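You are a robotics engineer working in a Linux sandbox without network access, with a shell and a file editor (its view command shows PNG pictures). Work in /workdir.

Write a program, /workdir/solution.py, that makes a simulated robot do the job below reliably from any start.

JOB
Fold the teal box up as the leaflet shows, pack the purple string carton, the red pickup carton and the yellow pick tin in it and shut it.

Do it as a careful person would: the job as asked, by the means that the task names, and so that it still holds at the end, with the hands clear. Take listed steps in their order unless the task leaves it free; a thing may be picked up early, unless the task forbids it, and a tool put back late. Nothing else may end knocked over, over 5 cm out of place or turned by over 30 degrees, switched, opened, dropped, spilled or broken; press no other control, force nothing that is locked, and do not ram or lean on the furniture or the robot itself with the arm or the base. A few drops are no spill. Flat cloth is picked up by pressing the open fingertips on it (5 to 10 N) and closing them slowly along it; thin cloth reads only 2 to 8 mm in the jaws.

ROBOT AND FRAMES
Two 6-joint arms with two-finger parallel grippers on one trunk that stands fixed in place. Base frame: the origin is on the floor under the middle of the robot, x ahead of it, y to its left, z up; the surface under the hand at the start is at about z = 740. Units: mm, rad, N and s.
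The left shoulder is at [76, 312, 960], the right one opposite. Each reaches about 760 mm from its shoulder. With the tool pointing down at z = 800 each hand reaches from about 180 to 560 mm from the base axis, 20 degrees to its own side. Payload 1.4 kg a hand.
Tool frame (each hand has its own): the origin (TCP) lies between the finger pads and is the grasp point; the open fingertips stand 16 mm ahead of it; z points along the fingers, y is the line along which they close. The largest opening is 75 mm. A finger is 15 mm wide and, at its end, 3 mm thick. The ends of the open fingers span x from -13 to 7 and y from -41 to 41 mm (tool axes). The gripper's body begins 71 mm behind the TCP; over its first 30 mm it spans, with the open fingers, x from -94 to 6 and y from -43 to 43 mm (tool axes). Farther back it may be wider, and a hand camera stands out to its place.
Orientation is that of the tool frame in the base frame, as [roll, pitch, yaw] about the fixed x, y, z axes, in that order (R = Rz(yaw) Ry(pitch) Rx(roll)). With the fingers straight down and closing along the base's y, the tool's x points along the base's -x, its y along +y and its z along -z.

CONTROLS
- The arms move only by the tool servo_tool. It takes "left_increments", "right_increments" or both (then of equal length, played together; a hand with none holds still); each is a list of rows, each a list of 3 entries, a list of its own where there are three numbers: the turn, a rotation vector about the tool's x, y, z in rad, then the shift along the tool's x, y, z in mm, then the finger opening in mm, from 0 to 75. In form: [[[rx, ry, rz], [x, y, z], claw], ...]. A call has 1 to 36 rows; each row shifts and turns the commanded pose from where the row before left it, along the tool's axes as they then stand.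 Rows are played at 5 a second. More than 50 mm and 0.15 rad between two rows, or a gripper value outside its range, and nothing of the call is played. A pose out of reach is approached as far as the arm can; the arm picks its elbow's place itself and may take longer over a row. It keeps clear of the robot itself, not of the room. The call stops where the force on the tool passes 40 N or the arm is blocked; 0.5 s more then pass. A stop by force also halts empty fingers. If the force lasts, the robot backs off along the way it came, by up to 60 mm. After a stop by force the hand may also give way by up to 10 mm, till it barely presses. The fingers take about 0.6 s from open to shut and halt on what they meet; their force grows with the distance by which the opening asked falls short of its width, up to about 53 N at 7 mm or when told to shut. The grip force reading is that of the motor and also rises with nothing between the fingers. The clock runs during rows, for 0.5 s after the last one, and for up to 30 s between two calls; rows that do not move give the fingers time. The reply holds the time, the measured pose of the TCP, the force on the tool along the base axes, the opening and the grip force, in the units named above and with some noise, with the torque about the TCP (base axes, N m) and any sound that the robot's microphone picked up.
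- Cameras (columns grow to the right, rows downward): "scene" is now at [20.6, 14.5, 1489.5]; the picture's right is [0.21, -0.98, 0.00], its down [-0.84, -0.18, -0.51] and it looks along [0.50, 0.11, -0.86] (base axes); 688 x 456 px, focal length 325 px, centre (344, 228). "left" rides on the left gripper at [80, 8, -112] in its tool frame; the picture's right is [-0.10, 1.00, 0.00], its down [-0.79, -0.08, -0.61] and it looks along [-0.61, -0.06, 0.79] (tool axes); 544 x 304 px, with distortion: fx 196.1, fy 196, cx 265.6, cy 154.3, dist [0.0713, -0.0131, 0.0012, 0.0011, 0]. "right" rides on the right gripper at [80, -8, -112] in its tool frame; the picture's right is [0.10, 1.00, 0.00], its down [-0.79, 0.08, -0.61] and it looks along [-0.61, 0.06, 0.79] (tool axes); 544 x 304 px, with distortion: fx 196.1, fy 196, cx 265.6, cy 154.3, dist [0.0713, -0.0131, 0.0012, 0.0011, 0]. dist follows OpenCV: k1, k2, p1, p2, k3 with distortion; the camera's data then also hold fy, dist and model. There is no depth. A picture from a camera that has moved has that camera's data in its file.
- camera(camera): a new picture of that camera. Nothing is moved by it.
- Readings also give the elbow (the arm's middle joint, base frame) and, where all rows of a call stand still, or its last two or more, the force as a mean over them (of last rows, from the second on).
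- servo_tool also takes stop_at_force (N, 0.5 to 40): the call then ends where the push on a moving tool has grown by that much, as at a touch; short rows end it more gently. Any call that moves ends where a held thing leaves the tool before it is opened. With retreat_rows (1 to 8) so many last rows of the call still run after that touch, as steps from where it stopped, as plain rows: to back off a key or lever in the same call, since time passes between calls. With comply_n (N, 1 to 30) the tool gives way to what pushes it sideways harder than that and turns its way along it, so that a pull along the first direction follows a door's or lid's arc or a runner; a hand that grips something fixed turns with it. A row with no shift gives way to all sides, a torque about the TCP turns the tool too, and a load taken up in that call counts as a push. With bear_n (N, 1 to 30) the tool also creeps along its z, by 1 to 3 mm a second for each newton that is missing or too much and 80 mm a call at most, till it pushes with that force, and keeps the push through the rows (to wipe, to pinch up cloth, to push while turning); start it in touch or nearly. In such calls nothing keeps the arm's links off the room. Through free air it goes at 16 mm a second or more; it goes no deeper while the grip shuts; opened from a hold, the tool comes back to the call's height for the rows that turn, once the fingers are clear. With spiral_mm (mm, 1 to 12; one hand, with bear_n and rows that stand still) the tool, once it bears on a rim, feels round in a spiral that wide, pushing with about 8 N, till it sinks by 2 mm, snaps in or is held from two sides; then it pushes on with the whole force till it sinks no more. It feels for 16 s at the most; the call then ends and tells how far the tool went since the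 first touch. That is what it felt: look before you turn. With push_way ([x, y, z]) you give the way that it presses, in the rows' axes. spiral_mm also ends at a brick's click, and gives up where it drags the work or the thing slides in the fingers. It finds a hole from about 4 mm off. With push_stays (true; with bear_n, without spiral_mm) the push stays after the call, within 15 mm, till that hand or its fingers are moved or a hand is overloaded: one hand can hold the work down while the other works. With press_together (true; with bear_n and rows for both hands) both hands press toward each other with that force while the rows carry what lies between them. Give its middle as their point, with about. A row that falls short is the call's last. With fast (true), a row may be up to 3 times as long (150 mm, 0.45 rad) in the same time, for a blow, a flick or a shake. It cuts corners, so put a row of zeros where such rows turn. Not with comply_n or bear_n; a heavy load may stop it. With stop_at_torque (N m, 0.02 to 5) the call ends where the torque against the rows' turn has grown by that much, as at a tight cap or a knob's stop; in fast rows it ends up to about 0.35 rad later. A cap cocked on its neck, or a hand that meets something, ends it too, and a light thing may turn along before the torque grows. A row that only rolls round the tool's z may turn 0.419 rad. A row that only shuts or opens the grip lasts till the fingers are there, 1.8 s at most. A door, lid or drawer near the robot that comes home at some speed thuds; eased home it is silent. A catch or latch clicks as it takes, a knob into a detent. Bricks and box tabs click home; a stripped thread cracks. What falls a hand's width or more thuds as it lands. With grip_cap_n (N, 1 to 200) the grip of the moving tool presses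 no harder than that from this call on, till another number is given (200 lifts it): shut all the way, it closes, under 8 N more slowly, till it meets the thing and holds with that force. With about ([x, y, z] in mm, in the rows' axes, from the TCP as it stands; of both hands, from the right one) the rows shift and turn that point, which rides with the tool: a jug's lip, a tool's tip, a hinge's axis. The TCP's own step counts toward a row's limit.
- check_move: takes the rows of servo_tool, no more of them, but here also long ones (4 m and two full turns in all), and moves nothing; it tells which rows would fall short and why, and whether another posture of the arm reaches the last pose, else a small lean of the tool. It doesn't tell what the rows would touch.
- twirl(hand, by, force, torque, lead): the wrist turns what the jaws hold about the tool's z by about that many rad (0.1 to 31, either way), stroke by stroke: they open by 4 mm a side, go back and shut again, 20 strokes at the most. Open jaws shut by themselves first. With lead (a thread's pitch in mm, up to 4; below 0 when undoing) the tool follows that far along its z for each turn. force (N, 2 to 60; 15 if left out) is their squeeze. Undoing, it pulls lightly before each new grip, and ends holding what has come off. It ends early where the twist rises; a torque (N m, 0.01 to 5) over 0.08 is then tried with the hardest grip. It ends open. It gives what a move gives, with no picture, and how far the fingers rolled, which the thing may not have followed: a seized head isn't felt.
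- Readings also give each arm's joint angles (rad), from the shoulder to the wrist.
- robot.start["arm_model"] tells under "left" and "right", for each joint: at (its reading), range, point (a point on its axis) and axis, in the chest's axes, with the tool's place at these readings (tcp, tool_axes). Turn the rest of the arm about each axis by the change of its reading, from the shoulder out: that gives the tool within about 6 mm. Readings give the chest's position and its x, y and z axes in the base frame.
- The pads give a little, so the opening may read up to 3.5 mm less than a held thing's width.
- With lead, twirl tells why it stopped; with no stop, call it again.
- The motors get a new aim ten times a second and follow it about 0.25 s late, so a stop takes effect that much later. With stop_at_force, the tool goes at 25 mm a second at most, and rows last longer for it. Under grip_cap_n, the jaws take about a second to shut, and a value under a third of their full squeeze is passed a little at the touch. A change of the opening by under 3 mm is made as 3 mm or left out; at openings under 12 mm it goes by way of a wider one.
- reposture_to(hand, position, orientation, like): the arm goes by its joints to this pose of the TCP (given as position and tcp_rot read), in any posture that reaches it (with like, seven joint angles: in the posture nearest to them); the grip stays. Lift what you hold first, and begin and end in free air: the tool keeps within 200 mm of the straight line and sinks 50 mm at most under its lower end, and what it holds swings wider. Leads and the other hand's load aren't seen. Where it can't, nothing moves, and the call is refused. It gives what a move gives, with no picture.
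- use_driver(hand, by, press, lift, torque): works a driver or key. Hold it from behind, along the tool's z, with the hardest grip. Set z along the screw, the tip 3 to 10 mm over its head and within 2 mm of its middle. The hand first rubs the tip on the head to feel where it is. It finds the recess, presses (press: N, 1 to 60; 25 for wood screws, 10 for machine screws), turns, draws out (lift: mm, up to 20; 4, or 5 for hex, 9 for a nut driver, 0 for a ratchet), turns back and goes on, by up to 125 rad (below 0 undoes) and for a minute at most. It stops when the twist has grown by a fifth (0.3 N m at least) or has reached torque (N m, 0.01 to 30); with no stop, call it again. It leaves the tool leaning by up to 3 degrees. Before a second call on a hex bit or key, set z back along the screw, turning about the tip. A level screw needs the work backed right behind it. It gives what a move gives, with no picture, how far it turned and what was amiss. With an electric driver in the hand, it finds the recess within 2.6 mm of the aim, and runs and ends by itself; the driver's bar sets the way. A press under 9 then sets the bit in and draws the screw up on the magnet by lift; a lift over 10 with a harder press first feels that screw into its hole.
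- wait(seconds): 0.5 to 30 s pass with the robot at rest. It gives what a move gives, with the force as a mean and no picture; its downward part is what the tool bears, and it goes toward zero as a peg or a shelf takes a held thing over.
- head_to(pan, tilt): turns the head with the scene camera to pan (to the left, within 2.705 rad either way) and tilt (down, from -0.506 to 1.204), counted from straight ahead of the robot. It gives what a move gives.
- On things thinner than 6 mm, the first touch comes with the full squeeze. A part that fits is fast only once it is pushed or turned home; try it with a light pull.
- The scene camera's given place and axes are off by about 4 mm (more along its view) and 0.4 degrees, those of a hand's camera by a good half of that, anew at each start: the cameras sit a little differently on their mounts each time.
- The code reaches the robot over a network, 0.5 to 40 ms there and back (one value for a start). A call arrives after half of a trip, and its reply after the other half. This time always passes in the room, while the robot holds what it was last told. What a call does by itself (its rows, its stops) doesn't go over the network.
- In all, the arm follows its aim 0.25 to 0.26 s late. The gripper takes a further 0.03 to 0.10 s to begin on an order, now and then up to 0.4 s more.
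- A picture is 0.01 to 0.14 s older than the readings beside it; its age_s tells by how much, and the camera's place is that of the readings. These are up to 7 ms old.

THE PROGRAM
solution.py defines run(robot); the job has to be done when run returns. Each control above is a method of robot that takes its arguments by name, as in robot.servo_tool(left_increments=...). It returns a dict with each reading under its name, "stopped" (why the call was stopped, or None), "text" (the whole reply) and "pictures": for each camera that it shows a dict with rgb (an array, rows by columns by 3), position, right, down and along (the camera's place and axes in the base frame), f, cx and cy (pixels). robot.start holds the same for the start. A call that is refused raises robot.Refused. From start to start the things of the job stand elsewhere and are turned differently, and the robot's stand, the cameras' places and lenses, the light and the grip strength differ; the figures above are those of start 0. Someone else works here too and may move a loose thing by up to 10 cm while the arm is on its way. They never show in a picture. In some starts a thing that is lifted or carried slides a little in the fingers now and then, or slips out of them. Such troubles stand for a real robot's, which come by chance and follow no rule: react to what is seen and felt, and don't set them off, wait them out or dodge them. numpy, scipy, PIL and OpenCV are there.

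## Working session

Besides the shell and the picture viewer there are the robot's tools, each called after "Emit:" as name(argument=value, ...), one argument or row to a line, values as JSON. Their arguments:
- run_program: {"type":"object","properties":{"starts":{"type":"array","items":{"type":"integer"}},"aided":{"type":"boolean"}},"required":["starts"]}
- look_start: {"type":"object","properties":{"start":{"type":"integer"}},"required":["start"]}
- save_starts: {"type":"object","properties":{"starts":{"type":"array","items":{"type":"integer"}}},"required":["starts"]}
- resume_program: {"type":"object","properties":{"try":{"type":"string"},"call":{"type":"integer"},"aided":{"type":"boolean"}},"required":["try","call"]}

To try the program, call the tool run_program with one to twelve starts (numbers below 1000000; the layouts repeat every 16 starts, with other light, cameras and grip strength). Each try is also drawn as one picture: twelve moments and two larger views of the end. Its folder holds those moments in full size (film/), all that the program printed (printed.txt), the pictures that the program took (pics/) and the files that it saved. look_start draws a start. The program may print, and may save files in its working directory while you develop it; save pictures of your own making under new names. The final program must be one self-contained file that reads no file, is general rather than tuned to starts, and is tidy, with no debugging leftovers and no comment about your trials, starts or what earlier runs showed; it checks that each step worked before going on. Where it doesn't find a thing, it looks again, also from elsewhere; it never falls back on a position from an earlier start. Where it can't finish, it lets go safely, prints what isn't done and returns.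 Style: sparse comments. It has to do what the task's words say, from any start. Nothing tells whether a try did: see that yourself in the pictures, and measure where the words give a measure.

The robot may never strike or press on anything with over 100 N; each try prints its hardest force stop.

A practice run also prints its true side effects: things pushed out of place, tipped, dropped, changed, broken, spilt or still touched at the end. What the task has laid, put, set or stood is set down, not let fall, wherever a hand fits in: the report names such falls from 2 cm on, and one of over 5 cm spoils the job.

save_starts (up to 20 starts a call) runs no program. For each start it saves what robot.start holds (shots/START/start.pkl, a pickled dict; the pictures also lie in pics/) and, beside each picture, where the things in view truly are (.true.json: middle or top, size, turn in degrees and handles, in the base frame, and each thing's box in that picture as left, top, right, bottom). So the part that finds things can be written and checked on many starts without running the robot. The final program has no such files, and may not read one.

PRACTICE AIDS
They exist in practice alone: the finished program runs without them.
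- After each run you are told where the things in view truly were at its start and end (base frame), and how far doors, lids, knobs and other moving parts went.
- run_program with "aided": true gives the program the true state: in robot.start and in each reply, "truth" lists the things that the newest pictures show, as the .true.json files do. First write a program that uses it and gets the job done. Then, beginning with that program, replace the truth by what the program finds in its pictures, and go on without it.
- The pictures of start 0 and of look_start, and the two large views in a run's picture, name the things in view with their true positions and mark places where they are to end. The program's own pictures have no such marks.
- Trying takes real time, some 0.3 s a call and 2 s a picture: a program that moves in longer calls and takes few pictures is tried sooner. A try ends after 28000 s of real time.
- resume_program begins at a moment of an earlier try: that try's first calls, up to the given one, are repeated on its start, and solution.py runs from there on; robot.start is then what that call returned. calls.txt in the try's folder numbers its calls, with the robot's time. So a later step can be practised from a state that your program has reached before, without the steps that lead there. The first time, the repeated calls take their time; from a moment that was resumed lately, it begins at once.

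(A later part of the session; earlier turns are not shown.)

```bash
cd /workdir; sed -n 735,742p src/e.py; cat src/b.py
```

```text
        require(seen is not None and np.linalg.norm(seen[:2] - place[:2]) < 20, f'the {name} is not where it was')
        self.transfer(name, self.choose(self.pack_options(name, seen))[1])
        require(self.check_in(name), f'the {name} does not lie well inside')

    def check_in(self, name):
        """Whether the item lies flat in the box, clear of the other slots and of where the wings and the flap go."""
        self.packed.pop(name, None)
        view = self.look()[0]
# ---------------------------------------------------------------- the box

CARD = 3.2
# On the flat blank x runs to the far side and y to the front wall.
# panel: parent, a point of its crease, the way it runs from there
CREASES = {
    'far side': ('base', (101.5, 0), (1, 0)), 'near side': ('base', (-101.5, 0), (-1, 0)),
    'far front ear': ('far side', (101.5, 88.2), (0, 1)), 'near front ear': ('near side', (-101.5, 88.2), (0, 1)),
    'far back ear': ('far side', (101.5, -88.2), (0, -1)), 'near back ear': ('near side', (-101.5, -88.2), (0, -1)),
    'front wall': ('base', (0, 91.5), (0, 1)), 'wall top': ('front wall', (0, 144.6), (0, 1)),
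    'inner wall': ('wall top', (0, 151.4), (0, 1)),
    'back wall': ('base', (0, -91.5), (0, -1)), 'lid': ('back wall', (0, -144.9), (0, -1)), 'flap': ('lid', (0, -317), (0, -1)),
    'far wing': ('lid', (96.8, -230), (1, 0)), 'near wing': ('lid', (-96.8, -230), (-1, 0))}


def strip(x0, y0, x1, y1):
    return [(x0, y0), (x1, y1), (-x1, y1), (-x0, y0)]


SHAPES = {
    'base': strip(101.5, -91.5, 101.5, 91.5), 'front wall': strip(101.5, 91.5, 101.5, 144.6),
    'wall top': strip(101.5, 144.6, 99.2, 151.4), 'inner wall': strip(99.2, 151.4, 96.1, 203),
    'back wall': strip(101.5, -144.9, 101.5, -91.5), 'lid': strip(96.8, -317, 96.8, -144.9), 'flap': strip(80.8, -362, 92.6, -317),
    'far side': [(101.5, -88.2), (155, -88.2), (155, 88.2), (101.5, 88.2)],
    'far front ear': [(104.5, 88.2), (153.1, 88.2), (153.1, 130), (143, 147.7), (104.5, 147.7)],
    'far wing': [(96.8, -310.5), (142, -293), (142, -198), (128, -173), (113, -156.2), (96.8, -149.5)]}
SHAPES['far back ear'] = [(x, -y) for x, y in SHAPES['far front ear'][::-1]]
SHAPES.update({k.replace('far', 'near'): [(-x, y) for x, y in v[::-1]] for k, v in SHAPES.items() if 'far' in k})
PANELS = ['base'] + list(CREASES)


def borders(polygon):
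    corners = np.array(polygon, float)
    sides = np.roll(corners, -1, 0) - corners
    return corners, sides, sides[:, ::-1] * [1, -1] / np.linalg.norm(sides, axis=1)[:, None]


BORDERS = [borders(SHAPES[name]) for name in PANELS]


def inside(k, xy):
    corners, _, normals = BORDERS[k]
    return (xy @ normals.T < (corners * normals).sum(1)).all(-1)


def rim():
    """Points round both faces of each panel: panel, place, outward normal, face, whether the card is cut there."""
    rows = []
    for k, border in enumerate(BORDERS):
        for corner, side, normal in zip(*border):
            n = int(np.linalg.norm(side) / 6)
            for t in (np.arange(n) + 0.5) / max(n, 1):
                p = corner + side * t
                cut = not any(inside(j, p + normal) for j in range(len(PANELS)))
                if not (p[1] > 202 and 34 < abs(p[0]) < 76):
                    rows += [(k, (*p, CARD * (1 + face) / 2), (*normal, 0), face, cut) for face in (1, -1)]
    return [np.array(column) for column in zip(*rows)]


RIM_PANEL, RIM_POINT, RIM_NORMAL, RIM_FACE, RIM_CUT = rim()


def hangs_on(panel, crease):
    return panel != 'base' and (panel == crease or hangs_on(CREASES[panel][0], crease))


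HANGS = np.array([[hangs_on(panel, crease) for crease in CREASES] for panel in PANELS])


class Box:
    """The blank: the pose of its base and the angles of its creases, in degrees."""

    def __init__(self, o, B, angles=None):
        self.o, self.B = o, B
        self.angles = angles or dict.fromkeys(CREASES, 0.0)
        self.frames = {'base': (o, B)}

    def but(self, angles=(), o=None, B=None):
        return Box(self.o if o is None else o, self.B if B is None else B, {**self.angles, **dict(angles)})

    def placed(self, x, y, heading):
        return self.but(o=V(x, y, TABLE), B=Rz(heading))

    def turned(self, point, turn):
        return self.but(o=point + turn @ (self.o - point), B=turn @ self.B)

    def level(self):
        return self.placed(*self.place)

    def slid(self, place, n=4):
        return [self.placed(*(self.place + (place - self.place) * t)) for t in shares(n)]

    @property
    def place(self):
        return V(*self.o[:2], np.degrees(np.arctan2(-self.B[0, 1], self.B[1, 1])))

    def frame(self, panel):
        """Where the flat blank's coordinates of this panel are now."""
        if panel not in self.frames:
            parent, point, way = CREASES[panel]
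            o, B = self.frame(parent)
            point, Q = V(*point, CARD / 2), rot(V(way[1], -way[0], 0) * np.radians(self.angles[panel]))
            self.frames[panel] = o + B @ (point - Q @ point), B @ Q
        return self.frames[panel]

    def point(self, x, y, z=CARD / 2, panel='base'):
        o, B = self.frame(panel)
        return o + B @ V(x, y, z)

    def rim(self):
        o, B = (np.array(part)[RIM_PANEL] for part in zip(*map(self.frame, PANELS)))
        return o + np.einsum('nij,nj->ni', B, RIM_POINT), np.einsum('nij,nj->ni', B, RIM_NORMAL), B[:, :, 2] * RIM_FACE[:, None]

    def cloud(self):
        middles = [self.point(x, y + y0, panel=panel) for panel, y0 in (('base', 0), ('lid', -231))
                   for x in (-66, -22, 22, 66) for y in (-60, -20, 20, 60)]
        return dots(np.vstack([self.rim()[0][::6], middles]))

    def first_hit(self, eye, X, skip):
        """How far along each ray from the eye to X the first panel lies, as a share of the way."""
        first = np.full(len(X), np.inf)
        for k, panel in enumerate(PANELS):
            o, B = self.frame(panel)
            start, way = (eye - o) @ B, (X - eye) @ B
            t = (CARD / 2 - start[2]) / (way[:, 2] + 1e-9)
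            hit = (t > 0) & (skip != k) & inside(k, start[:2] + t[:, None] * way[:, :2])
            first[hit] = np.minimum(first, t)[hit]
        return first

    def moved(self, x):
        return Box(self.o + x[:3], rot(np.radians(x[3:6])) @ self.B, {k: a + d for (k, a), d in zip(self.angles.items(), x[6:])})

    def motions(self, X, panels):
        """How points of these panels move with each of the numbers that moved takes."""
        pivots, axes = [self.o] * 3, list(np.eye(3))
        for parent, point, way in CREASES.values():
            pivots.append(self.point(*point, panel=parent))
            axes.append(self.frame(parent)[1] @ V(way[1], -way[0], 0))
        turns = np.radians(np.cross(np.array(axes), X[:, None] - np.array(pivots)))
        turns[:, 3:] *= HANGS[panels][:, :, None]
        return np.concatenate([np.broadcast_to(np.eye(3), (len(X), 3, 3)), turns], 1)


# ---------------------------------------------------------------- seeing

def camera_pose(picture):
    u, _, vt = np.linalg.svd(np.array([picture['right'], picture['down'], picture['along']], float).T)
    return V(*picture['position']), u @ vt


def project(picture, pose, X):
    Y = (X - pose[0]) @ pose[1]
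    z = np.maximum(Y[..., 2], 1e-3)
    x, y = Y[..., 0] / z, Y[..., 1] / z
    if 'dist' in picture:
        k1, k2, p1, p2, k3 = picture['dist']
        r2 = np.minimum(x * x + y * y, 3.5)
        g = 1 + r2 * (k1 + r2 * (k2 + r2 * k3))
        x, y = x * g + 2 * p1 * x * y + p2 * (r2 + 2 * x * x), y * g + p1 * (r2 + 2 * y * y) + 2 * p2 * x * y
    return np.stack([picture['f'] * x + picture['cx'], picture.get('fy', picture['f']) * y + picture['cy']], -1) - 0.5


def sample(image, u):
    return map_coordinates(image, [u[..., 1], u[..., 0]], order=1, cval=np.nan)


class View:
    """A picture, the true pose of its camera, and balls round the arms that hide things in it."""

    def __init__(self, picture, pose, balls):
        self.picture, self.pose = picture, pose
        self.rgb = picture['rgb'].astype(np.float32)
        r, g, b = np.moveaxis(cv2.GaussianBlur(self.rgb, (0, 0), 0.5), -1, 0)
        self.teal = (np.minimum(g, 1.15 * b) - r) / (np.maximum(r, g) + 20)
        self.warmth = r - 0.5 * g
        self.balls = balls[np.linalg.norm(balls[:, :3] - pose[0], axis=1) > balls[:, 3] + 5]

    def pixels(self, X):
        return project(self.picture, self.pose, X)

    def shows(self, X):
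        u, way, to = self.pixels(X), X - self.pose[0], self.balls[:, :3] - self.pose[0]
        length = np.linalg.norm(way, axis=-1)[..., None]
        along = way @ to.T / length
        hidden = ((to * to).sum(1) - along ** 2 < self.balls[:, 3] ** 2) & (along > 0) & (along < length + self.balls[:, 3])
        return ~hidden.any(-1) & (u > 3).all(-1) & (u < V(*self.teal.shape[::-1]) - 4).all(-1)

    def edges(self, box, inner=True):
        """The rim points at which the teal should be seen to end: index, place, pixel, normal, expected strength."""
        X, out, face = box.rim()
        eye = self.pose[0]
        way = X - eye
        far = np.linalg.norm(way, axis=1)
        way /= far[:, None]
        k = np.flatnonzero(((face * way).sum(1) < -0.1) & self.shows(X))
        X, out, face, way, scale = X[k], out[k], face[k], way[k], far[k] / self.picture['f']
        aside = np.cross(np.cross(out, face), way)
        aside *= (np.sign((aside * out).sum(1)) / (np.linalg.norm(aside, axis=1) + 1e-9))[:, None]
        hit = box.first_hit(eye, np.vstack([X - out, X + aside * (2 * scale + 2)[:, None]]), np.tile(RIM_PANEL[k], 2))
        before, beside = hit[:len(k)], hit[len(k):]
        cut = RIM_CUT[k] * np.clip(-(out * way).sum(1) * CARD / scale, 0, 1)
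        strength = np.where(np.isinf(beside), 1, 0.6 * cut * inner) * (before > 1)
        u = self.pixels(X)
        d = self.pixels(X + np.cross(out, face)) - u
        n = d[:, ::-1] * [1, -1] / (np.linalg.norm(d, axis=1)[:, None] + 1e-9)
        n *= np.sign(((self.pixels(X + aside) - u) * n).sum(1))[:, None]
        keep = strength > 0.25
        return k[keep], X[keep], u[keep], n[keep], strength[keep]

    def search(self, u, n, radius):
        """How far along each normal the teal ends, and how clearly."""
        s = np.arange(-radius - 2, radius + 2.1, 0.5)
        line = u[:, None] + s[:, None] * n[:, None]
        teal, warmth = np.clip(sample(self.teal, line), 0, 0.45) / 0.45, sample(self.warmth, line)
        drop = np.nan_to_num((np.maximum(teal[:, :-8], teal[:, 2:-6]) - np.minimum(teal[:, 5:-3], teal[:, 7:-1])))
        rise = np.nan_to_num(warmth[:, 5:-3] - warmth[:, 3:-5])
        rows, s = np.arange(len(u)), s[4:-4]
        k = (drop * np.sqrt(np.clip(rise, 0, None)) * np.exp(-(s / radius) ** 2)).argmax(1)
        k = np.clip(k, 1, len(s) - 2)
        a, b, c = rise[rows, k - 1], rise[rows, k], rise[rows, k + 1]
        return s[k] + 0.5 * np.clip(0.5 * (a - c) / np.minimum(a - 2 * b + c, -1e-6), -1, 1), drop[rows, k] * (b > 2)

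    def support(self, box, panels=PANELS):
        """The weight of edges that are seen where they should be, and of all that should be seen."""
        k, X, u, n, strength = self.edges(box)
        offset, drop = self.search(u, n, 2.5)
        slack = 0.9 + 1.5 * self.picture['f'] / np.linalg.norm(X - self.pose[0], axis=1)
        strength = strength * np.isin(RIM_PANEL[k], [PANELS.index(p) for p in panels])
        return V(strength @ (np.clip(drop / (0.5 * strength + 1e-9), 0, 1) * np.exp(-(offset / slack) ** 2)), strength.sum())


def merit(views, box, panels=PANELS):
    seen, due = sum(view.support(box, panels) for view in views)
    return seen - 0.4 * due


def fit(views, guess, spread, radii=(10, 7, 5, 3, 3, 2), x=None):
    """Fit the box to the edges in the views. spread: how far each of its numbers may be from the guess."""
    x = np.zeros(len(spread)) if x is None else x
    for radius in radii:
        box, parts = guess.moved(x * spread), []
        for view in views:
            k, X, u, n, strength = view.edges(box, radius < 6)
            offset, drop = view.search(u, n, radius)
            pull = np.stack([((view.pixels(X + e) - u) * n).sum(1) for e in np.eye(3)], 1)
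            noise = np.sqrt(0.5 + (pull ** 2).sum(1))
            J = np.einsum('nji,ni->nj', box.motions(X, RIM_PANEL[k]), pull) * spread
            parts.append((J / noise[:, None], offset / noise, strength * (drop > 0.3 * strength)))
        J, e, weight = map(np.concatenate, zip(*parts))
        dx = np.zeros(len(x))
        for _ in range(4):
            w = weight / (1 + ((e - J @ dx) / (0.3 * radius)) ** 2) / (1 + (0.5 * radius) ** 2)
            information = (J.T * w) @ J
            dx = np.linalg.solve(information + np.eye(len(x)), (J.T * w) @ e - x)
        x = x + dx
    return guess.moved(x * spread), x, information


def trust(views, box, panels=PANELS):
    seen, due = sum(view.support(box, panels) for view in views)
    return seen / (due + 5)


def locate(views, guess, spread, doubts=(), faith=0):
    """The best of several fits. doubts: the range to try for a crease; faith: the merit it takes to leave the guess far."""
    def cost(angles):
        return sum(0.03 * abs(a - guess.angles[k]) + faith * (abs(a - guess.angles[k]) > 18) for k, a in angles.items())

    def worth(fitted):
        return merit(views, fitted[0]) - 0.5 * fitted[1] @ fitted[1]
    starts = np.random.default_rng(0).normal(size=(6, len(spread))) * (np.arange(len(spread)) < 6)
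    box = max((fit(views, guess, spread, x=x) for x in [None, *starts]), key=worth)[0]
    singles, linked = [(k,) for k in doubts], [('back wall', 'lid')] * ('back wall' in doubts and 'lid' in doubts)
    for groups in (linked + singles, singles) if doubts else ():
        for group in groups:
            trials = [dict(zip(group, angles)) for angles in product(*(np.arange(doubts[k][0], doubts[k][1] + 1, 3.0 * len(group)) for k in group))]
            box = box.but(max(trials, key=lambda t: merit(views, box.but(t)) - cost(t)))
        box = fit(views, guess.but({k: box.angles[k] for k in doubts}, box.o, box.B), spread, (4, 3, 2))[0]
    return box


def spread_of(shift, rise, tilt, turn, bend):
    return np.r_[shift, shift, rise, tilt, tilt, turn, [bend] * len(CREASES)]


def corrected(pose, seen, box):
    """Where a camera truly is that, from this pose, takes the box for seen."""
    Q = box.B @ seen.B.T
    return box.o + Q @ (pose[0] - seen.o), Q @ pose[1]


def sight(view, box):
    """The true pose of a hand's camera, from its view of the flat blank, and a weight matrix for it."""
    spread = spread_of(30, 15, 4, 4, 0)
    starts = np.random.default_rng(0).normal(size=(5, len(spread))) * 0.6
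    seen, _, information = max((fit([view], box, spread, (30, 20, 12, 7, 4, 3, 2, 2), x) for x in [None, *starts]), key=lambda f: merit([view], f[0]))
    if trust([view], seen) < 0.7:
        return None
    lever = np.eye(6)
    lever[:3, 3:] = np.radians(np.cross(np.eye(3), view.pose[0] - box.o)).T
    lever *= spread[:6]
    scatter = lever @ np.linalg.inv(4 * information[:6, :6] + np.eye(6)) @ lever.T + np.diag([0.1] * 3 + [0.008] * 3)
    return corrected(view.pose, seen, box), np.linalg.cholesky(np.linalg.inv(scatter)).T
```

```bash
cd /workdir; cat src/a.py; cat dev/tail.py
```

```text
import re
from functools import partial
from itertools import product

import cv2
import numpy as np
from scipy.ndimage import distance_transform_edt, map_coordinates, maximum_filter, median_filter, minimum_filter, uniform_filter, uniform_filter1d
from scipy.optimize import least_squares, nnls
from scipy.spatial.distance import cdist
from scipy.spatial.transform import Rotation

TABLE = 740.0
TIP = 16.0
OPEN = 75.0


def V(*a):
    return np.array(a, float)


def rot(v):
    return cv2.Rodrigues(np.array(v, float))[0]


def unrot(R):
    return Rotation.from_matrix(R).as_rotvec()


def Rx(deg):
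    return rot([np.radians(deg), 0, 0])


def Ry(deg):
    return rot([0, np.radians(deg), 0])


def Rz(deg):
    return rot([0, 0, np.radians(deg)])


def sin(deg):
    return np.sin(np.radians(deg))


def cos(deg):
    return np.cos(np.radians(deg))


DOWN = np.diag([-1.0, 1.0, -1.0])


class Setback(Exception):
    """A step went otherwise than planned."""


# ---------------------------------------------------------------- poses: (TCP, rotation, opening of the jaws)

def tip(p, Q, opening=0, finger=0):
    """The pose that has p between its fingertips, or at the tip of one finger."""
    return p - Q @ V(0, finger * opening / 2, TIP), Q, opening


def tip_of(pose, finger=0):
    return pose[0] + pose[1] @ V(0, finger * pose[2] / 2, TIP)


def altered(pose, up=0, back=0, opening=None):
    p, Q, w = pose
    return p + V(0, 0, up) - back * Q[:, 2], Q, w if opening is None else opening


def blend(a, b, t):
    return a[0] + (b[0] - a[0]) * t, a[1] @ rot(unrot(a[1].T @ b[1]) * t), a[2] + (b[2] - a[2]) * t


def shares(n):
    return np.arange(1, n + 1) / n


def gap(balls, others):
    """The least distance between two sets of balls (x, y, z, radius)."""
    return (cdist(balls[:, :3], others[:, :3]) - balls[:, 3:] - others[:, 3]).min(initial=1000)


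def dots(points, radius=0):
    return np.c_[points, np.full(len(points), radius)]


def distance(beyond):
    """The signed distances from a block of points that lie so far beyond its faces."""
    return np.linalg.norm(np.maximum(beyond, 0), axis=1) + np.minimum(beyond.max(1), 0)


def trunk_gap(balls):
    x, y, z = balls[:, 0], abs(balls[:, 1]), balls[:, 2]
    beam = distance(np.c_[x - 166, y - 437, np.maximum(758 - z, z - 867)])
    shoulder = np.sqrt((x - 60) ** 2 + (y - 300) ** 2 + (z - np.clip(z, 800, 978)) ** 2) - 60
    return (np.minimum(beam, shoulder) - balls[:, 3]).min()


# ---------------------------------------------------------------- arms

class Arm:
    """Kinematics of one arm, and a model of how its true pose differs from its readings."""

    LIMITS = np.array([[-2.583, 3.019], [-1.536, 2.059], [0.035, 3.054], [-1.536, 1.536], [0.035, 3.107], [-2.059, 2.059]])
    # joint offsets (deg), shoulder turn (deg) and shift, camera shift and turn (deg), sag of the joints (deg)
    PRIOR = V(0, 0, 0, 0, 0, 0, 0, -1, 0, 0, 0, 0, 0, 0, 0, 0, 0, 0, 0, .5, -.5, 2, 1.7, 0)
    SPREAD = V(1.2, 1.2, 1.2, 1.2, 1.6, 1.6, .5, .5, .7, 7, 7, 5, 1.6, 1.6, 2, .3, .3, .3, .01, .5, .5, .7, .7, .3)
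    STIFFNESS = V(80, 80, 80, 22, 12, 12) * 1000

    def __init__(self, name, start):
        self.name = name
        s = self.side = 1 if name == 'left' else -1
        self.points = np.array([[60, 300 * s, 919], [80, 300 * s, 960], [80, 300 * s, 1224], [20, 300 * s, 1469],
                                [20, 300 * s, 1543], [20, 300 * s, 1543]], float)
        self.axes = np.array([[0, 0, -s], [0, 1, 0], [0, 1, 0], [0, 1, 0], [-s, 0, 0], [0, 1, 0]], float)
        self.tcp0 = V(64, 133.7 * s, 1543)
        self.tool0 = np.array([[1, 0, 0], [0, 0, -s], [0, s, 0]], float)
        self.rest = V(250, 520 * s, 1000), Rz(45 * s) @ Ry(-25) @ DOWN, 0
        self.par, self.sights, self.barred = self.PRIOR.copy(), [], []
        self.update(start)
        self.aim = self.read
        self.grip, self.astray = self.width, False
        c, C = camera_pose(start['pictures'][name])
        p, R = self.read
        self.mount = R.T @ (c - p), R.T @ C

    def update(self, reply):
        n = self.name
        self.read = V(*reply[n + '_position']), Rotation.from_euler('xyz', reply[n + '_tcp_rot']).as_matrix()
        self.width, self.angles = reply[n + '_width'], reply[n + '_joint angles']

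    def forward(self, q):
        R, t, points, axes = np.eye(3), np.zeros(3), [], []
        for point, axis, angle in zip(self.points, self.axes, q):
            points.append(R @ point + t)
            axes.append(R @ axis)
            Q = rot(axis * angle)
            t, R = t + R @ (point - Q @ point), R @ Q
        return R @ self.tcp0 + t, R @ self.tool0, np.array(points), np.array(axes)

    def joints(self, p, R):
        """Joint angles for a pose, and the margin left to the limits (negative: out of reach)."""
        s = self.side
        w = p - 166.3 * R[:, 2] - 44 * R[:, 0] - V(60, 300 * s, 960)
        a = np.arctan2(w[1], w[0])
        M = rot([0, 0, -a]) @ R @ self.tool0.T
        pitch = np.arctan2(-s * M[0, 1], -s * M[2, 1])
        r, z = np.hypot(w[0], w[1]) - 20 - 74 * np.sin(pitch), w[2] - 74 * np.cos(pitch)
        upper, fore, d = 264, np.hypot(60, 245), np.hypot(r, z)
        e = np.arccos(np.clip((d * d - upper ** 2 - fore ** 2) / (2 * upper * fore), -1, 1))
        q2 = np.arctan2(r, z) - np.arctan2(fore * np.sin(e), upper + fore * np.cos(e))
        q3 = e + np.arctan2(60, 245)
        q = V(-s * a, q2, q3, (pitch - q2 - q3 + np.pi) % (2 * np.pi) - np.pi,
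              np.arccos(np.clip(M[1, 1], -1, 1)), np.arctan2(-s * M[1, 0], s * M[1, 2]))
        return q, min((q - self.LIMITS[:, 0]).min(), (self.LIMITS[:, 1] - q).min(), (upper + fore - d) / 100)

    def posture(self, p, R):
        q = self.joints(p, R)[0]
        p0, R0, points, axes = self.forward(q)
        load = np.einsum('ij,ij->i', axes, np.cross(p0 - 60 * R0[:, 2] - points, [0, 0, -1])) / 400
        return q, load, p - p0

    def truly(self, posture, par):
        q, load, rest = posture
        p, R = self.forward(q + np.radians(par[:6] + par[18:] * load))[:2]
        Q, o = rot(np.radians(par[6:9])), self.points[0]
        return o + Q @ (p + rest - o) + par[9:12], Q @ R

    def true_of(self, p, R):
        return self.truly(self.posture(p, R), self.par)

    def read_of(self, p, R, rounds=3):
        a, A = p, R
        for _ in range(rounds):
            t, T = self.true_of(a, A)
            a, A = a + p - t, R @ T.T @ A
        return a, A

    def posture_of(self, picture):
        c, C = camera_pose(picture)
        R = C @ self.mount[1].T
        return self.posture(c - R @ self.mount[0], R)

    def eye(self, posture, par):
        p, R = self.truly(posture, par)
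        return p + R @ (self.mount[0] + par[12:15]), R @ rot(np.radians(par[15:18])) @ self.mount[1]

    def learn(self, sights):
        """Fit the model to sights: (posture, measured pose of the hand's camera, weight matrix)."""
        def misfit(x):
            eyes = [self.eye(sight[0], self.PRIOR + x * self.SPREAD) for sight in sights]
            return np.concatenate([W @ np.r_[e - c, np.degrees(unrot(E @ C.T))] for (e, E), (_, (c, C), W) in zip(eyes, sights)] + [x])
        self.sights = sights
        self.par = self.PRIOR + self.SPREAD * least_squares(misfit, (self.par - self.PRIOR) / self.SPREAD, loss='soft_l1', f_scale=2, ftol=1e-4).x

    @property
    def pose(self):
        return *self.true_of(*self.read), self.width

    @property
    def goal(self):
        return *self.true_of(*self.aim), self.grip

    @property
    def parked(self):
        return np.linalg.norm(self.goal[0] - self.rest[0]) < 45

    def azimuth(self, point):
        return np.degrees(np.arctan2(point[1] - 300 * self.side, point[0] - 60))

    def pushing(self, pose, force, finger=0):
        """The aim at which the soft arm comes to rest at this pose while it pushes with this force."""
        q = self.joints(*pose[:2])[0]
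        p0, R0, points, axes = self.forward(q)
        p1, R1 = self.forward(q + np.cross(axes, tip_of(pose, finger) - points) @ force / self.STIFFNESS)[:2]
        return pose[0] + p1 - p0, R1 @ R0.T @ pose[1], pose[2]

    def body(self, q, opening):
        """Balls round the hand and forearm, the wrist last; and how far the arm is from the trunk."""
        p, R, points, _ = self.forward(q)
        h = opening / 2
        jaw = [(-70, 22, -85, 26), (-18, 22, -85, 26), (-12, h + 10, -40, 18), (-50, h + 12, -50, 16), (-3, h + 4, -12, 11), (0, h, 9, 7)]
        hand = np.array([(-44, 0, -125, 30), (80, 8 * self.side, -112, 24), (30, 0, -112, 20)] + jaw + [(x, -y, z, r) for x, y, z, r in jaw], float)
        hand[:, :3] = p + hand[:, :3] @ R.T
        balls = np.vstack([hand, dots(np.linspace(points[2], points[3], 5), 40), dots(points[4:5], 40)])
        jaw = [(-44, 25, -80, 26), (0, h, 5, 0), (-55, h + 8, -45, 12)]
        core = np.array([(-44, 0, -125, 16), (80, 8 * self.side, -112, 26)] + jaw + [(x, -y, z, r) for x, y, z, r in jaw], float)
        core[:, :3] = p + core[:, :3] @ R.T
        mast = distance(abs(points[3:5, :2] + (500, 0)) - (500, 120)).min() - 26
        return balls, min(mast, trunk_gap(np.vstack([core, (*points[3], 23), (*points[4], 37)])))

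    def swept(self, poses):
        return np.vstack([self.body(self.joints(p, R)[0], opening)[0] for p, R, opening in poses])

    def shadow(self):
        """Balls round all of the arm that can hide things from a camera."""
        q = self.joints(*self.pose[:2])[0]
        _, shoulder, elbow, bend, wrist, _ = self.forward(q)[2]
        return np.vstack([self.body(q, self.width)[0] + V(0, 0, 0, 3), dots(np.linspace(shoulder, elbow, 6), 52),
                          dots(np.linspace(elbow, bend, 8), np.linspace(62, 42, 8)), dots(np.linspace(bend, 1.6 * wrist - 0.6 * bend, 4), 42)])


# ======== development harness
import pickle, time, traceback
np.set_printoptions(suppress=True, precision=1, linewidth=250)
LOG = None
def log(*a):
    print(*a, file=LOG); LOG.flush()
NAMES = {'far side': 'left side', 'near side': 'right side', 'far front ear': 'left front ear', 'near front ear': 'right front ear', 'far back ear': 'left back ear', 'near back ear': 'right back ear', 'flap': 'lid flap', 'far wing': 'left lid wing', 'near wing': 'right lid wing'}
SHORT = dict(zip(CREASES, 'fs ns ffe nfe fbe nbe fw wt iw bw lid flap fwg nwg'.split()))
def brief(angles): return ' '.join('%s=%.0f' % (SHORT[k], a) for k, a in angles.items() if abs(a) > 1.5)
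class Dev(Job):
    def __init__(self, robot):
        super().__init__(robot); self.truth = {}; self.shots = []; self.states = {}; self.clock = robot.start['clock']; self.calls = 0; self.see(robot.start)
    def see(self, r):
        for t in r.get('truth') or []: self.truth[t['name']] = t
    def true_state(self):
        t = self.truth.get('teal box')
        return 'T[%s %.0f tilt %s] ' % (V(*t['centre']), t['yaw'] % 360 - 180, t['tilt']) + brief({k: self.truth.get('teal box ' + NAMES.get(k, k), {}).get('now', 0) for k in CREASES}) if t else ''
    def take(self, r):
        self.clock = r['clock']; self.see(r); self.calls += 1
        extra = [l for l in r['text'].split('\n') if l and not l.startswith(('left_', 'right_', 'chest', 'head', 'clock', 'left joints', 'right joints', 'stops so far'))]
        if extra: log('      !', [e[:60] if 'left the tool' in e else e[:220] for e in extra])
        self.forces = {a.name: V(*r[a.name + '_contact_force']) for a in self.arms}
        return super().take(r)
    def go(self, move, *a, **k):
        try: super().go(move, *a, **k)
        finally:
            who = [f.name for f in traceback.extract_stack() if f.name != 'bear'][-2]
            if self.box and who != 'travel' and hasattr(self, 'forces'):
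                for arm in move: log('    %.0f %s %s' % (self.clock, who, arm.name[0]), (tip_of(arm.pose) - self.box.o) @ self.box.B, 'err', (arm.read[0] - arm.aim[0]) @ self.box.B, 'F', self.forces[arm.name] @ self.box.B, 'w', arm.width)
        if PEEK and who in PEEK: self.view('scene'); log('        ', self.true_state())
    def view(self, camera):
        robot = self.robot; outer = self
        class Spy:
            def camera(self, camera):
                r = robot.camera(camera=camera); outer.see(r); outer.last_truth = r.get('truth'); outer.calls += 1; return r
        self.robot = Spy()
        try: v = super().view(camera)
        finally: self.robot = robot
        self.shots.append(dict(cam=camera, pic={**v.picture, 'rgb': cv2.imencode('.png', v.picture['rgb'])[1]}, pose=v.pose, balls=v.balls, truth=dict(self.truth), fresh=[t['name'] for t in self.last_truth or []], box=self.box and (self.box.o, self.box.B, self.box.angles), doubts=dict(self.doubts), clock=self.clock))
        return v
    def look(self, *a, **k):
        d = list(self.doubts)
        try: views = super().look(*a, **k)
        except Setback: log('  look FAILED #%d' % (len(self.shots) - 1), self.true_state()); raise
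        log('  look #%d %.0fs trust %.2f' % (len(self.shots) - len(views), self.clock, trust(views, self.box)), self.box.place, 'roll %.0f' % roll_of(self.box), brief({k: self.box.angles[k] for k in d}), '|', self.true_state())
        return views
    def spot(self, home, options, arm, carry):
        t = time.process_time(); p = super().spot(home, options, arm, carry); log('  spot', home, '->', p, '%.1fs' % (time.process_time() - t)); return p
    def choose(self, options, held=(), floor=-9.):
        w, p = super().choose(options, held, floor)
        who = [f.name for f in traceback.extract_stack()][-2]
        if who not in ('spot', 'worth', 'let_go', 'hold_room') and p: log('  choose', who, 'worth %.2f room %.2f' % (w, self.room(p, held)))
        return w, p
    def plan_nudge(self, goal):
        way, p = super().plan_nudge(goal); log('  nudge', self.box.place, '->', way[-1].place, 'goal', goal.place); return way, p
    def told(self, name):
        t = self.truth.get(name)
        return t and ('T', (V(*t['centre']) - self.box.o) @ self.box.B, 'yaw %.0f tilt %.0f' % (t['yaw'] - self.box.place[2], t['tilt']))
    def examine(self, name):
        c, R = s = super().examine(name); M = self.box.B.T @ R
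        log('  EXAMINE #%d' % (len(self.shots) - 1), name[:3], (c - self.box.o) @ self.box.B, 'yaw %.0f tilt %.0f pitch %.0f' % (np.degrees(np.arctan2(M[1, 0], M[0, 0])), np.degrees(np.arccos(abs(M[2, 2]))), np.degrees(np.arcsin(M[2, 0]))), *(self.told(name) or ())); return s
    def check_in(self, name):
        ok = super().check_in(name); log('  CHECK', name[:3], ok, self.packed.get(name), *(self.told(name) or ())); return ok
    def bear(self, move, **k):
        super().bear(move, **k)
        self.bears = getattr(self, 'bears', 0) + 1
        k = int(abs(self.robot.start['left_position'][0] * 1370 + self.robot.start['right_position'][1] * 110)) % 36
        if 'fail' in PEEK and self.bears == k and k < 21: raise Setback('injected at %d' % k)
    def drop(self, name, rng):
        left, box = self.left, self.box
        place = self.lay_ready(name); self.items.pop(name, None)
        self.travel(left, self.choose(self.pack_options(name, place))[1][0][left][0], rest=3)
        seen = find_item(self.view('left'), name, around(place, 90), box=self.box)
        reach, carry, lower, leave = self.choose(self.pack_options(name, place if seen is None else seen))[1]
        while True:
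            x, y = [(rng.uniform(-70, 70), rng.uniform(55, 95)), (rng.uniform(-115, -60), rng.uniform(-50, 60)), (rng.uniform(-70, 70), rng.uniform(-40, 50))][rng.choice(3, p=(.5, .25, .25))]
            roll = rng.uniform(-50, 50)
            end = tip(box.point(x, y, 76 + .35 * abs(roll)), box.B @ Rz(rng.uniform(-70, 20)) @ Rx(roll) @ Ry(-rng.uniform(15, 45)) @ DOWN)
            if self.room([{left: [end]}]) > .1: break
        log('  DROP', name[:3], V(x, y, roll))
        self.begin(reach, rest=2); self.go({left: [altered(left.goal, opening=0)]}, rest=4, grip_cap_n=20)
        self.go({left: carry[left][:2] + [altered(carry[left][1], up=20), end]}, rest=2, despite=()); self.go({left: [altered(end, opening=75)]}, rest=3, grip_cap_n=200)
        self.recover()
    def pack(self, name):
        n = sum(int(w[4:]) for w in PEEK if w.startswith('drop')); self.dropped = getattr(self, 'dropped', {})
        while self.dropped.get(name, 0) < n:
            self.dropped[name] = self.dropped.get(name, 0) + 1
            self.drop(name, np.random.default_rng(int(self.clock * 10))); self.setbacks_here = max(1, self.setbacks_here)
        super().pack(name)
    def recover(self):
        log('  RECOVER'); super().recover()
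    KEEP = 'skew box doubts items packed near end leaflet scene_error clicks holding setbacks truth calls'.split()
    def state(self): return pickle.dumps(({k: getattr(self, k) if k != 'box' else self.box and (self.box.o, self.box.B, self.box.angles) for k in self.KEEP}, [a.__dict__ for a in self.arms]))
    def restore(self, s):
        d, arms = pickle.loads(s); self.__dict__.update(d); self.box = self.box and Box(*self.box)
        if 'far' in d: self.leaflet = V(d['far'], 150); self.end = -480
        for a, e in zip(self.arms, arms): a.__dict__.update(e)
    def attempt(self, step):
        def logged():
            try: return step()
            except Exception as e:
                log('  SETBACK', repr(e), [f.name for f in traceback.extract_tb(e.__traceback__)][1:], self.true_state()); raise
        return super().attempt(logged)

def run(robot):
    global LOG
    LOG = open('log.txt', 'w')
    if robot.start['clock'] > 0: robot.start['pictures'] = {**pickle.load(open('/workdir/shots/0/start.pkl', 'rb'))['pictures'], **robot.start['pictures']}
    job = Dev(robot); steps = list(job.steps()); first = 0
    if robot.start['clock'] > 0:
        import glob
        key = np.r_[robot.start['left_position'], robot.start['right_position'], robot.start['clock']]
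        S = [e for f in sorted(glob.glob('/workdir/runs/*/steps.pkl')) for e in pickle.load(open(f, 'rb')).values()]
        e = min(S[::-1], key=lambda e: np.linalg.norm(e[0] - key)); log('resume', np.linalg.norm(e[0] - key)); first = e[1]; job.restore(e[2])
    t0 = time.time()
    try:
        for k, (what, step) in list(enumerate(steps))[first:LAST]:
            job.states[k] = (np.r_[job.left.read[0], job.right.read[0], job.clock], k, job.state()); pickle.dump(job.states, open('steps.pkl', 'wb'))
            log('STEP %d %s | call %d clock %.1f real %.0f' % (k, what, job.calls, job.clock, time.time() - t0))
            trouble = job.attempt(step)
            if k == 0: log('  table %.0f' % job.near, job.leaflet, job.box and job.box.place, {n[:3]: p for n, p in job.items.items()}, job.true_state())
            if trouble: log('GAVE UP', trouble); print('gave up at', what, trouble); break
        else:
            k += 1; job.states[k] = (np.r_[job.left.read[0], job.right.read[0], job.clock], k, job.state()); pickle.dump(job.states, open('steps.pkl', 'wb'))
            log('END %d | call %d clock %.1f' % (k, job.calls, job.clock), job.true_state())
    except Exception: log(traceback.format_exc()); print('crash')
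    finally: pickle.dump(job.shots, open('shots.pkl', 'wb'))
```

```bash
cd /workdir; cat /tmp/t6.py | head -30; echo ----; cat /tmp/t9.py; echo ----; cat dev/sub.py; cat mk.sh; for s in 36 37 40 41 42 45; do echo == $s; awk '/STEP 14/,0' runs/081_start$s/log.txt | grep -E "look|SETBACK|STEP" | cut -c1-200 | head -8; done
```

```text
import sys, pickle, cv2, numpy as np
sys.path.insert(0,'/workdir')
from solution import *
def load(run):
    return pickle.load(open(f'/workdir/runs/{run}/shots.pkl','rb'))
def view(s): return View({**s['pic'],'rgb':cv2.imdecode(s['pic']['rgb'],1)}, s['pose'], s['balls'])
if __name__=='__main__':
    s=load('080_start4'); a=[view(s[i]) for i in (84,92)]
    ims=[v.picture['rgb'][...,::-1] for v in a]
    m=[np.clip(item_colour('yellow',v.rgb),0,1)[...,None].repeat(3,2)*255 for v in a]
    s5=view(load('080_start5')[79]); s6=view(load('080_start6')[83])
    c=[cv2.resize(v.picture['rgb'][150:302,230:502,::-1],None,fx=2,fy=2,interpolation=cv2.INTER_CUBIC) for v in (s5,s6)]
    cv2.imwrite('/tmp/crops.png',np.vstack([np.hstack(ims),np.hstack(m),np.hstack(c)]))
    print([x['cam'] for x in s[82:94]])
----
import sys; sys.path.insert(0,'/tmp')
from t6 import *
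import time, solution
D=pickle.load(open('/tmp/itemviews.pkl','rb')); ims=[]
ls=solution.least_squares; costs=[]
def spy(*a,**k):
    r=ls(*a,**k); costs.append(r.cost); return r
solution.least_squares=spy
for (run,k,a),(_,_,b) in list(zip(D[::2],D[1::2]))[2::4]:
    vs=[view(a),view(b)]; box=Box(*b['box'])
    n=min(ITEMS,key=lambda n:np.linalg.norm(V(*b['truth'][n]['centre'])-b['pose'][0]-200*b['pose'][1][:,2])); t=b['truth'][n]
    m=glimpse(vs[0],n,(170,800,-450,550)); t0=time.time(); costs.clear()
    s=find_stance(vs,n,m,box)
    print(run,k,n[:3],'glimpse',(m-t['centre']).round(),'->',s and ((s[0]-t['centre']).round(1),'tilt %.0f'%np.degrees(np.arccos(abs(s[1][2,2])))),'cost %.1f'%min(costs,default=-1),'%.1fs'%(time.time()-t0))
    if len(ims)<8:
        spot=bare_spot(vs[0],box.o[0]-130); im=np.ascontiguousarray(vs[0].picture['rgb'][...,::-1]); cv2.circle(im,tuple(vs[0].pixels(spot).astype(int)),6,(0,0,255),2); ims.append(im[40:340,60:460])
cv2.imwrite('/tmp/crops.png',np.vstack([np.hstack(ims[:3]),np.hstack(ims[3:6])]))
----
def sub(f,*pairs):
    f='/workdir/'+(f if '/' in f else 'src/'+f+'.py'); s=open(f).read()
    for a,b in zip(pairs[::2],pairs[1::2]):
        assert s.count(a)==1,(f,a,s.count(a)); s=s.replace(a,b)
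    open(f,'w').write(s)
def cut(f,a,b,new):
    f='/workdir/src/'+f+'.py'; s=open(f).read(); i=s.index(a); j=s.index(b,i); open(f,'w').write(s[:i]+new+s[j:])
# sh mk.sh [LAST [PEEK]] builds the dev program; sh mk.sh final builds the real one
cd /workdir; cat src/a.py src/b.py src/c.py src/d.py src/e.py > solution.py
if [ "$1" != final ]; then cat dev/tail.py >> solution.py; echo "LAST, PEEK = ${1:-99}, '$2'.split()" >> solution.py; fi
python3 -c "import solution"
== 36
STEP 14 fold the front wall | call 169 clock 437.6 real 888
  look #53 449s trust 0.84 [ 399.3 -246.    -5.3] roll -0  | T[[ 400. -250.  742.] -5 tilt 0] fs=86 ns=86 ffe=87 nfe=87 fbe=87 nbe=87 wt=13 iw=36
  SETBACK Setback('injected at 15') ['fold_front_wall', 'bear'] T[[ 398. -253.  741.] -4 tilt 0] fs=90 ns=90 ffe=90 nfe=90 fbe=87 nbe=87 fw=88 wt=87 iw=69
  look FAILED #54 T[[310. 473. 939.] 44 tilt 21] fs=90 ns=90 ffe=88 nfe=88 fbe=86 nbe=86 fw=67 iw=118 bw=-3
  look FAILED #55 T[[310. 473. 938.] 44 tilt 21] fs=90 ns=90 ffe=88 nfe=88 fbe=86 nbe=86 fw=67 iw=118 bw=-3
  look FAILED #56 T[[309. 474. 938.] 44 tilt 22] fs=90 ns=90 ffe=88 nfe=88 fbe=86 nbe=86 fw=66 iw=118 bw=-3
  look FAILED #57 T[[309. 474. 937.] 44 tilt 22] fs=90 ns=90 ffe=88 nfe=88 fbe=86 nbe=86 fw=66 iw=119 bw=-3
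== 37
STEP 14 fold the front wall | call 187 clock 506.1 real 924
  look #55 516s trust 0.87 [ 409.4 -232.6  -10.8] roll -0  | T[[ 408. -234.  741.] -11 tilt 0] fs=87 ns=87 ffe=87 nfe=86 fbe=88 nbe=87 wt=10 iw=39
  SETBACK Setback('injected at 17') ['fold_front_wall', 'bear'] T[[ 407. -235.  741.] -10 tilt 0] fs=90 ns=90 ffe=90 nfe=90 fbe=88 nbe=87 fw=89 wt=90 iw=67
  look FAILED #56 T[[294. 475. 940.] 43 tilt 29] fs=90 ns=90 ffe=88 nfe=88 fbe=87 nbe=87 fw=64 wt=21 iw=99 bw=-2
  look FAILED #57 T[[293. 475. 939.] 43 tilt 29] fs=90 ns=90 ffe=88 nfe=88 fbe=87 nbe=87 fw=63 wt=18 iw=102 bw=-2
  look FAILED #58 T[[293. 475. 938.] 43 tilt 29] fs=90 ns=90 ffe=88 nfe=88 fbe=87 nbe=87 fw=63 wt=16 iw=104
  look FAILED #59 T[[293. 475. 938.] 43 tilt 30] fs=90 ns=90 ffe=88 nfe=88 fbe=87 nbe=87 fw=62 wt=16 iw=104
== 40
STEP 14 fold the front wall | call 152 clock 412.4 real 797
  SETBACK Setback('injected at 3') ['fold_front_wall', 'bear'] T[[ 398. -234.  741.] -1 tilt 0] fs=86 ns=86 ffe=86 nfe=87 fbe=87 nbe=87 fw=25 wt=49 iw=7
  look #48 452s trust 0.81 [ 394.3 -235.1   -1.1] roll -0 fw=26 | T[[ 398. -234.  741.] -1 tilt 0] fs=86 ns=86 ffe=86 nfe=87 fbe=87 nbe=87 fw=24 wt=49 iw=7
  look #49 515s trust 0.87 [ 392.2 -234.4   -1. ] roll -0 fw=88 | T[[ 396. -234.  742.] -1 tilt 0] fs=90 ns=90 ffe=90 nfe=90 fbe=86 nbe=87 fw=90 wt=80 iw=99
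STEP 15 lock the front wall | call 206 clock 514.9 real 1003
  look #50 539s trust 0.86 [ 392.  -234.3   -1. ] roll -0 fw=89 | T[[ 396. -234.  741.] -1 tilt 0] fs=90 ns=90 ffe=90 nfe=90 fbe=86 nbe=87 fw=90 wt=89 iw=90
STEP 16 bend the back wall | call 212 clock 538.6 real 1033
  look #51 550s trust 0.83 [ 438.5 -144.9  -14.9] roll -0  | T[[ 441. -147.  742.] -15 tilt 0] fs=90 ns=90 ffe=90 nfe=90 fbe=86 nbe=87 fw=90 wt=89 iw=91
== 41
STEP 14 fold the front wall | call 187 clock 505.1 real 929
  SETBACK Setback('injected at 9') ['fold_front_wall', 'bear'] T[[ 386. -241.  741.] 1 tilt 0] fs=90 ns=90 ffe=90 nfe=90 fbe=87 nbe=87 fw=90 wt=98 iw=32
  look #57 559s trust 0.48 [ 381.4 -233.     1.8] roll -0 fw=69 | T[[ 378. -249.  741.] 3 tilt 0] fs=89 ns=88 ffe=87 nfe=87 fbe=87 nbe=87 fw=52 wt=57 iw=15
  SETBACK Setback('the left hand has missed the card') ['fold_front_wall', 'check_grip', 'require'] T[[ 378. -249.  741.] 3 tilt 0] fs=90 ns=90 ffe=97 nfe=99 fbe=87 nbe=87 fw=70 wt=82 iw=30
  look #58 610s trust 0.37 [ 374.4 -221.6    2.7] roll -0 fw=84 | T[[ 373. -248.  741.] 4 tilt 0] fs=89 ns=88 ffe=87 nfe=87 fbe=87 nbe=87 fw=52 wt=57 iw=15
  SETBACK Setback('the left hand has missed the card') ['fold_front_wall', 'check_grip', 'require'] T[[ 373. -248.  741.] 4 tilt 0] fs=90 ns=89 ffe=100 nfe=103 fbe=87 nbe=87 fw=65 wt=87 iw=24
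  look #59 660s trust 0.38 [ 372.5 -219.3    3. ] roll -0 fw=84 | T[[ 371. -247.  741.] 5 tilt 0] fs=89 ns=88 ffe=87 nfe=87 fbe=87 nbe=87 fw=52 wt=57 iw=15
  SETBACK Setback('the left hand has missed the card') ['fold_front_wall', 'check_grip', 'require'] T[[ 371. -246.  741.] 5 tilt 0] fs=90 ns=89 ffe=101 nfe=104 fbe=87 nbe=87 fw=64 wt=87 iw=24
== 42
STEP 14 fold the front wall | call 174 clock 447.1 real 803
  SETBACK Setback('injected at 7') ['fold_front_wall', 'bear'] T[[ 378. -233.  741.] 0 tilt 0] fs=88 ns=88 ffe=94 nfe=94 fbe=87 nbe=87 fw=91 wt=75 iw=12
  look #52 496s trust 0.51 [ 367.9 -272.9    0.2] roll -0 fw=69 | T[[ 370. -285.  742.] 1 tilt 0] fs=88 ns=88 ffe=88 nfe=87 fbe=87 nbe=87 fw=52 wt=50 iw=6
  SETBACK Setback('the left hand has missed the card') ['fold_front_wall', 'check_grip', 'require'] T[[ 370. -285.  741.] 1 tilt 0] fs=90 ns=90 ffe=96 nfe=96 fbe=87 nbe=87 fw=74 wt=91 iw=16
  look #53 547s trust 0.42 [ 360.6 -267.     2.5] roll -0 fw=82 | T[[ 364. -287.  742.] 4 tilt 0] fs=90 ns=88 ffe=88 nfe=87 fbe=87 nbe=87 fw=52 wt=53 iw=6
  SETBACK Setback('the left hand has missed the card') ['fold_front_wall', 'check_grip', 'require'] T[[ 364. -287.  741.] 4 tilt 0] fs=90 ns=90 ffe=94 nfe=97 fbe=87 nbe=87 fw=61 wt=97 iw=13
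  look #54 597s trust 0.48 [ 359.5 -270.2    3.1] roll -0 fw=88 | T[[ 363. -290.  742.] 4 tilt 0] fs=90 ns=88 ffe=88 nfe=87 fbe=87 nbe=87 fw=52 wt=57 iw=6
  SETBACK Setback('the left hand has missed the card') ['fold_front_wall', 'check_grip', 'require'] T[[ 363. -289.  741.] 4 tilt 0] fs=90 ns=89 ffe=97 nfe=100 fbe=87 nbe=87 fw=62 wt=97 iw=13
== 45
STEP 14 fold the front wall | call 161 clock 436.5 real 867
  SETBACK Setback('injected at 7') ['fold_front_wall', 'bear'] T[[ 385. -236.  741.] 0 tilt 0] fs=87 ns=87 ffe=95 nfe=95 fbe=87 nbe=87 fw=91 wt=73 iw=26
  look #49 485s trust 0.44 [ 375.3 -234.4   -0.7] roll -0 fw=74 | T[[ 381. -254.  742.] 1 tilt 0] fs=87 ns=87 ffe=87 nfe=87 fbe=87 nbe=87 fw=51 wt=47 iw=14
  SETBACK Setback('the left hand has missed the card') ['fold_front_wall', 'check_grip', 'require'] T[[ 381. -254.  741.] 1 tilt 0] fs=90 ns=90 ffe=93 nfe=94 fbe=87 nbe=87 fw=74 wt=80 iw=32
  look #50 535s trust 0.50 [ 372.  -240.     0.8] roll -0 fw=68 | T[[ 378. -254.  741.] 2 tilt 0] fs=89 ns=88 ffe=87 nfe=87 fbe=86 nbe=87 fw=51 wt=48 iw=14
  SETBACK Setback('the left hand has missed the card') ['fold_front_wall', 'check_grip', 'require'] T[[ 378. -254.  741.] 2 tilt 0] fs=90 ns=90 ffe=90 nfe=93 fbe=86 nbe=87 fw=74 wt=79 iw=34
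  look #51 585s trust 0.49 [ 367.6 -237.2    2. ] roll -0 fw=70 | T[[ 374. -253.  741.] 3 tilt 0] fs=89 ns=88 ffe=87 nfe=87 fbe=86 nbe=87 fw=51 wt=48 iw=15
  SETBACK Setback('the left hand has missed the card') ['fold_front_wall', 'check_grip', 'require'] T[[ 374. -253.  741.] 3 tilt 0] fs=90 ns=90 ffe=92 nfe=95 fbe=86 nbe=87 fw=70 wt=80 iw=33
```

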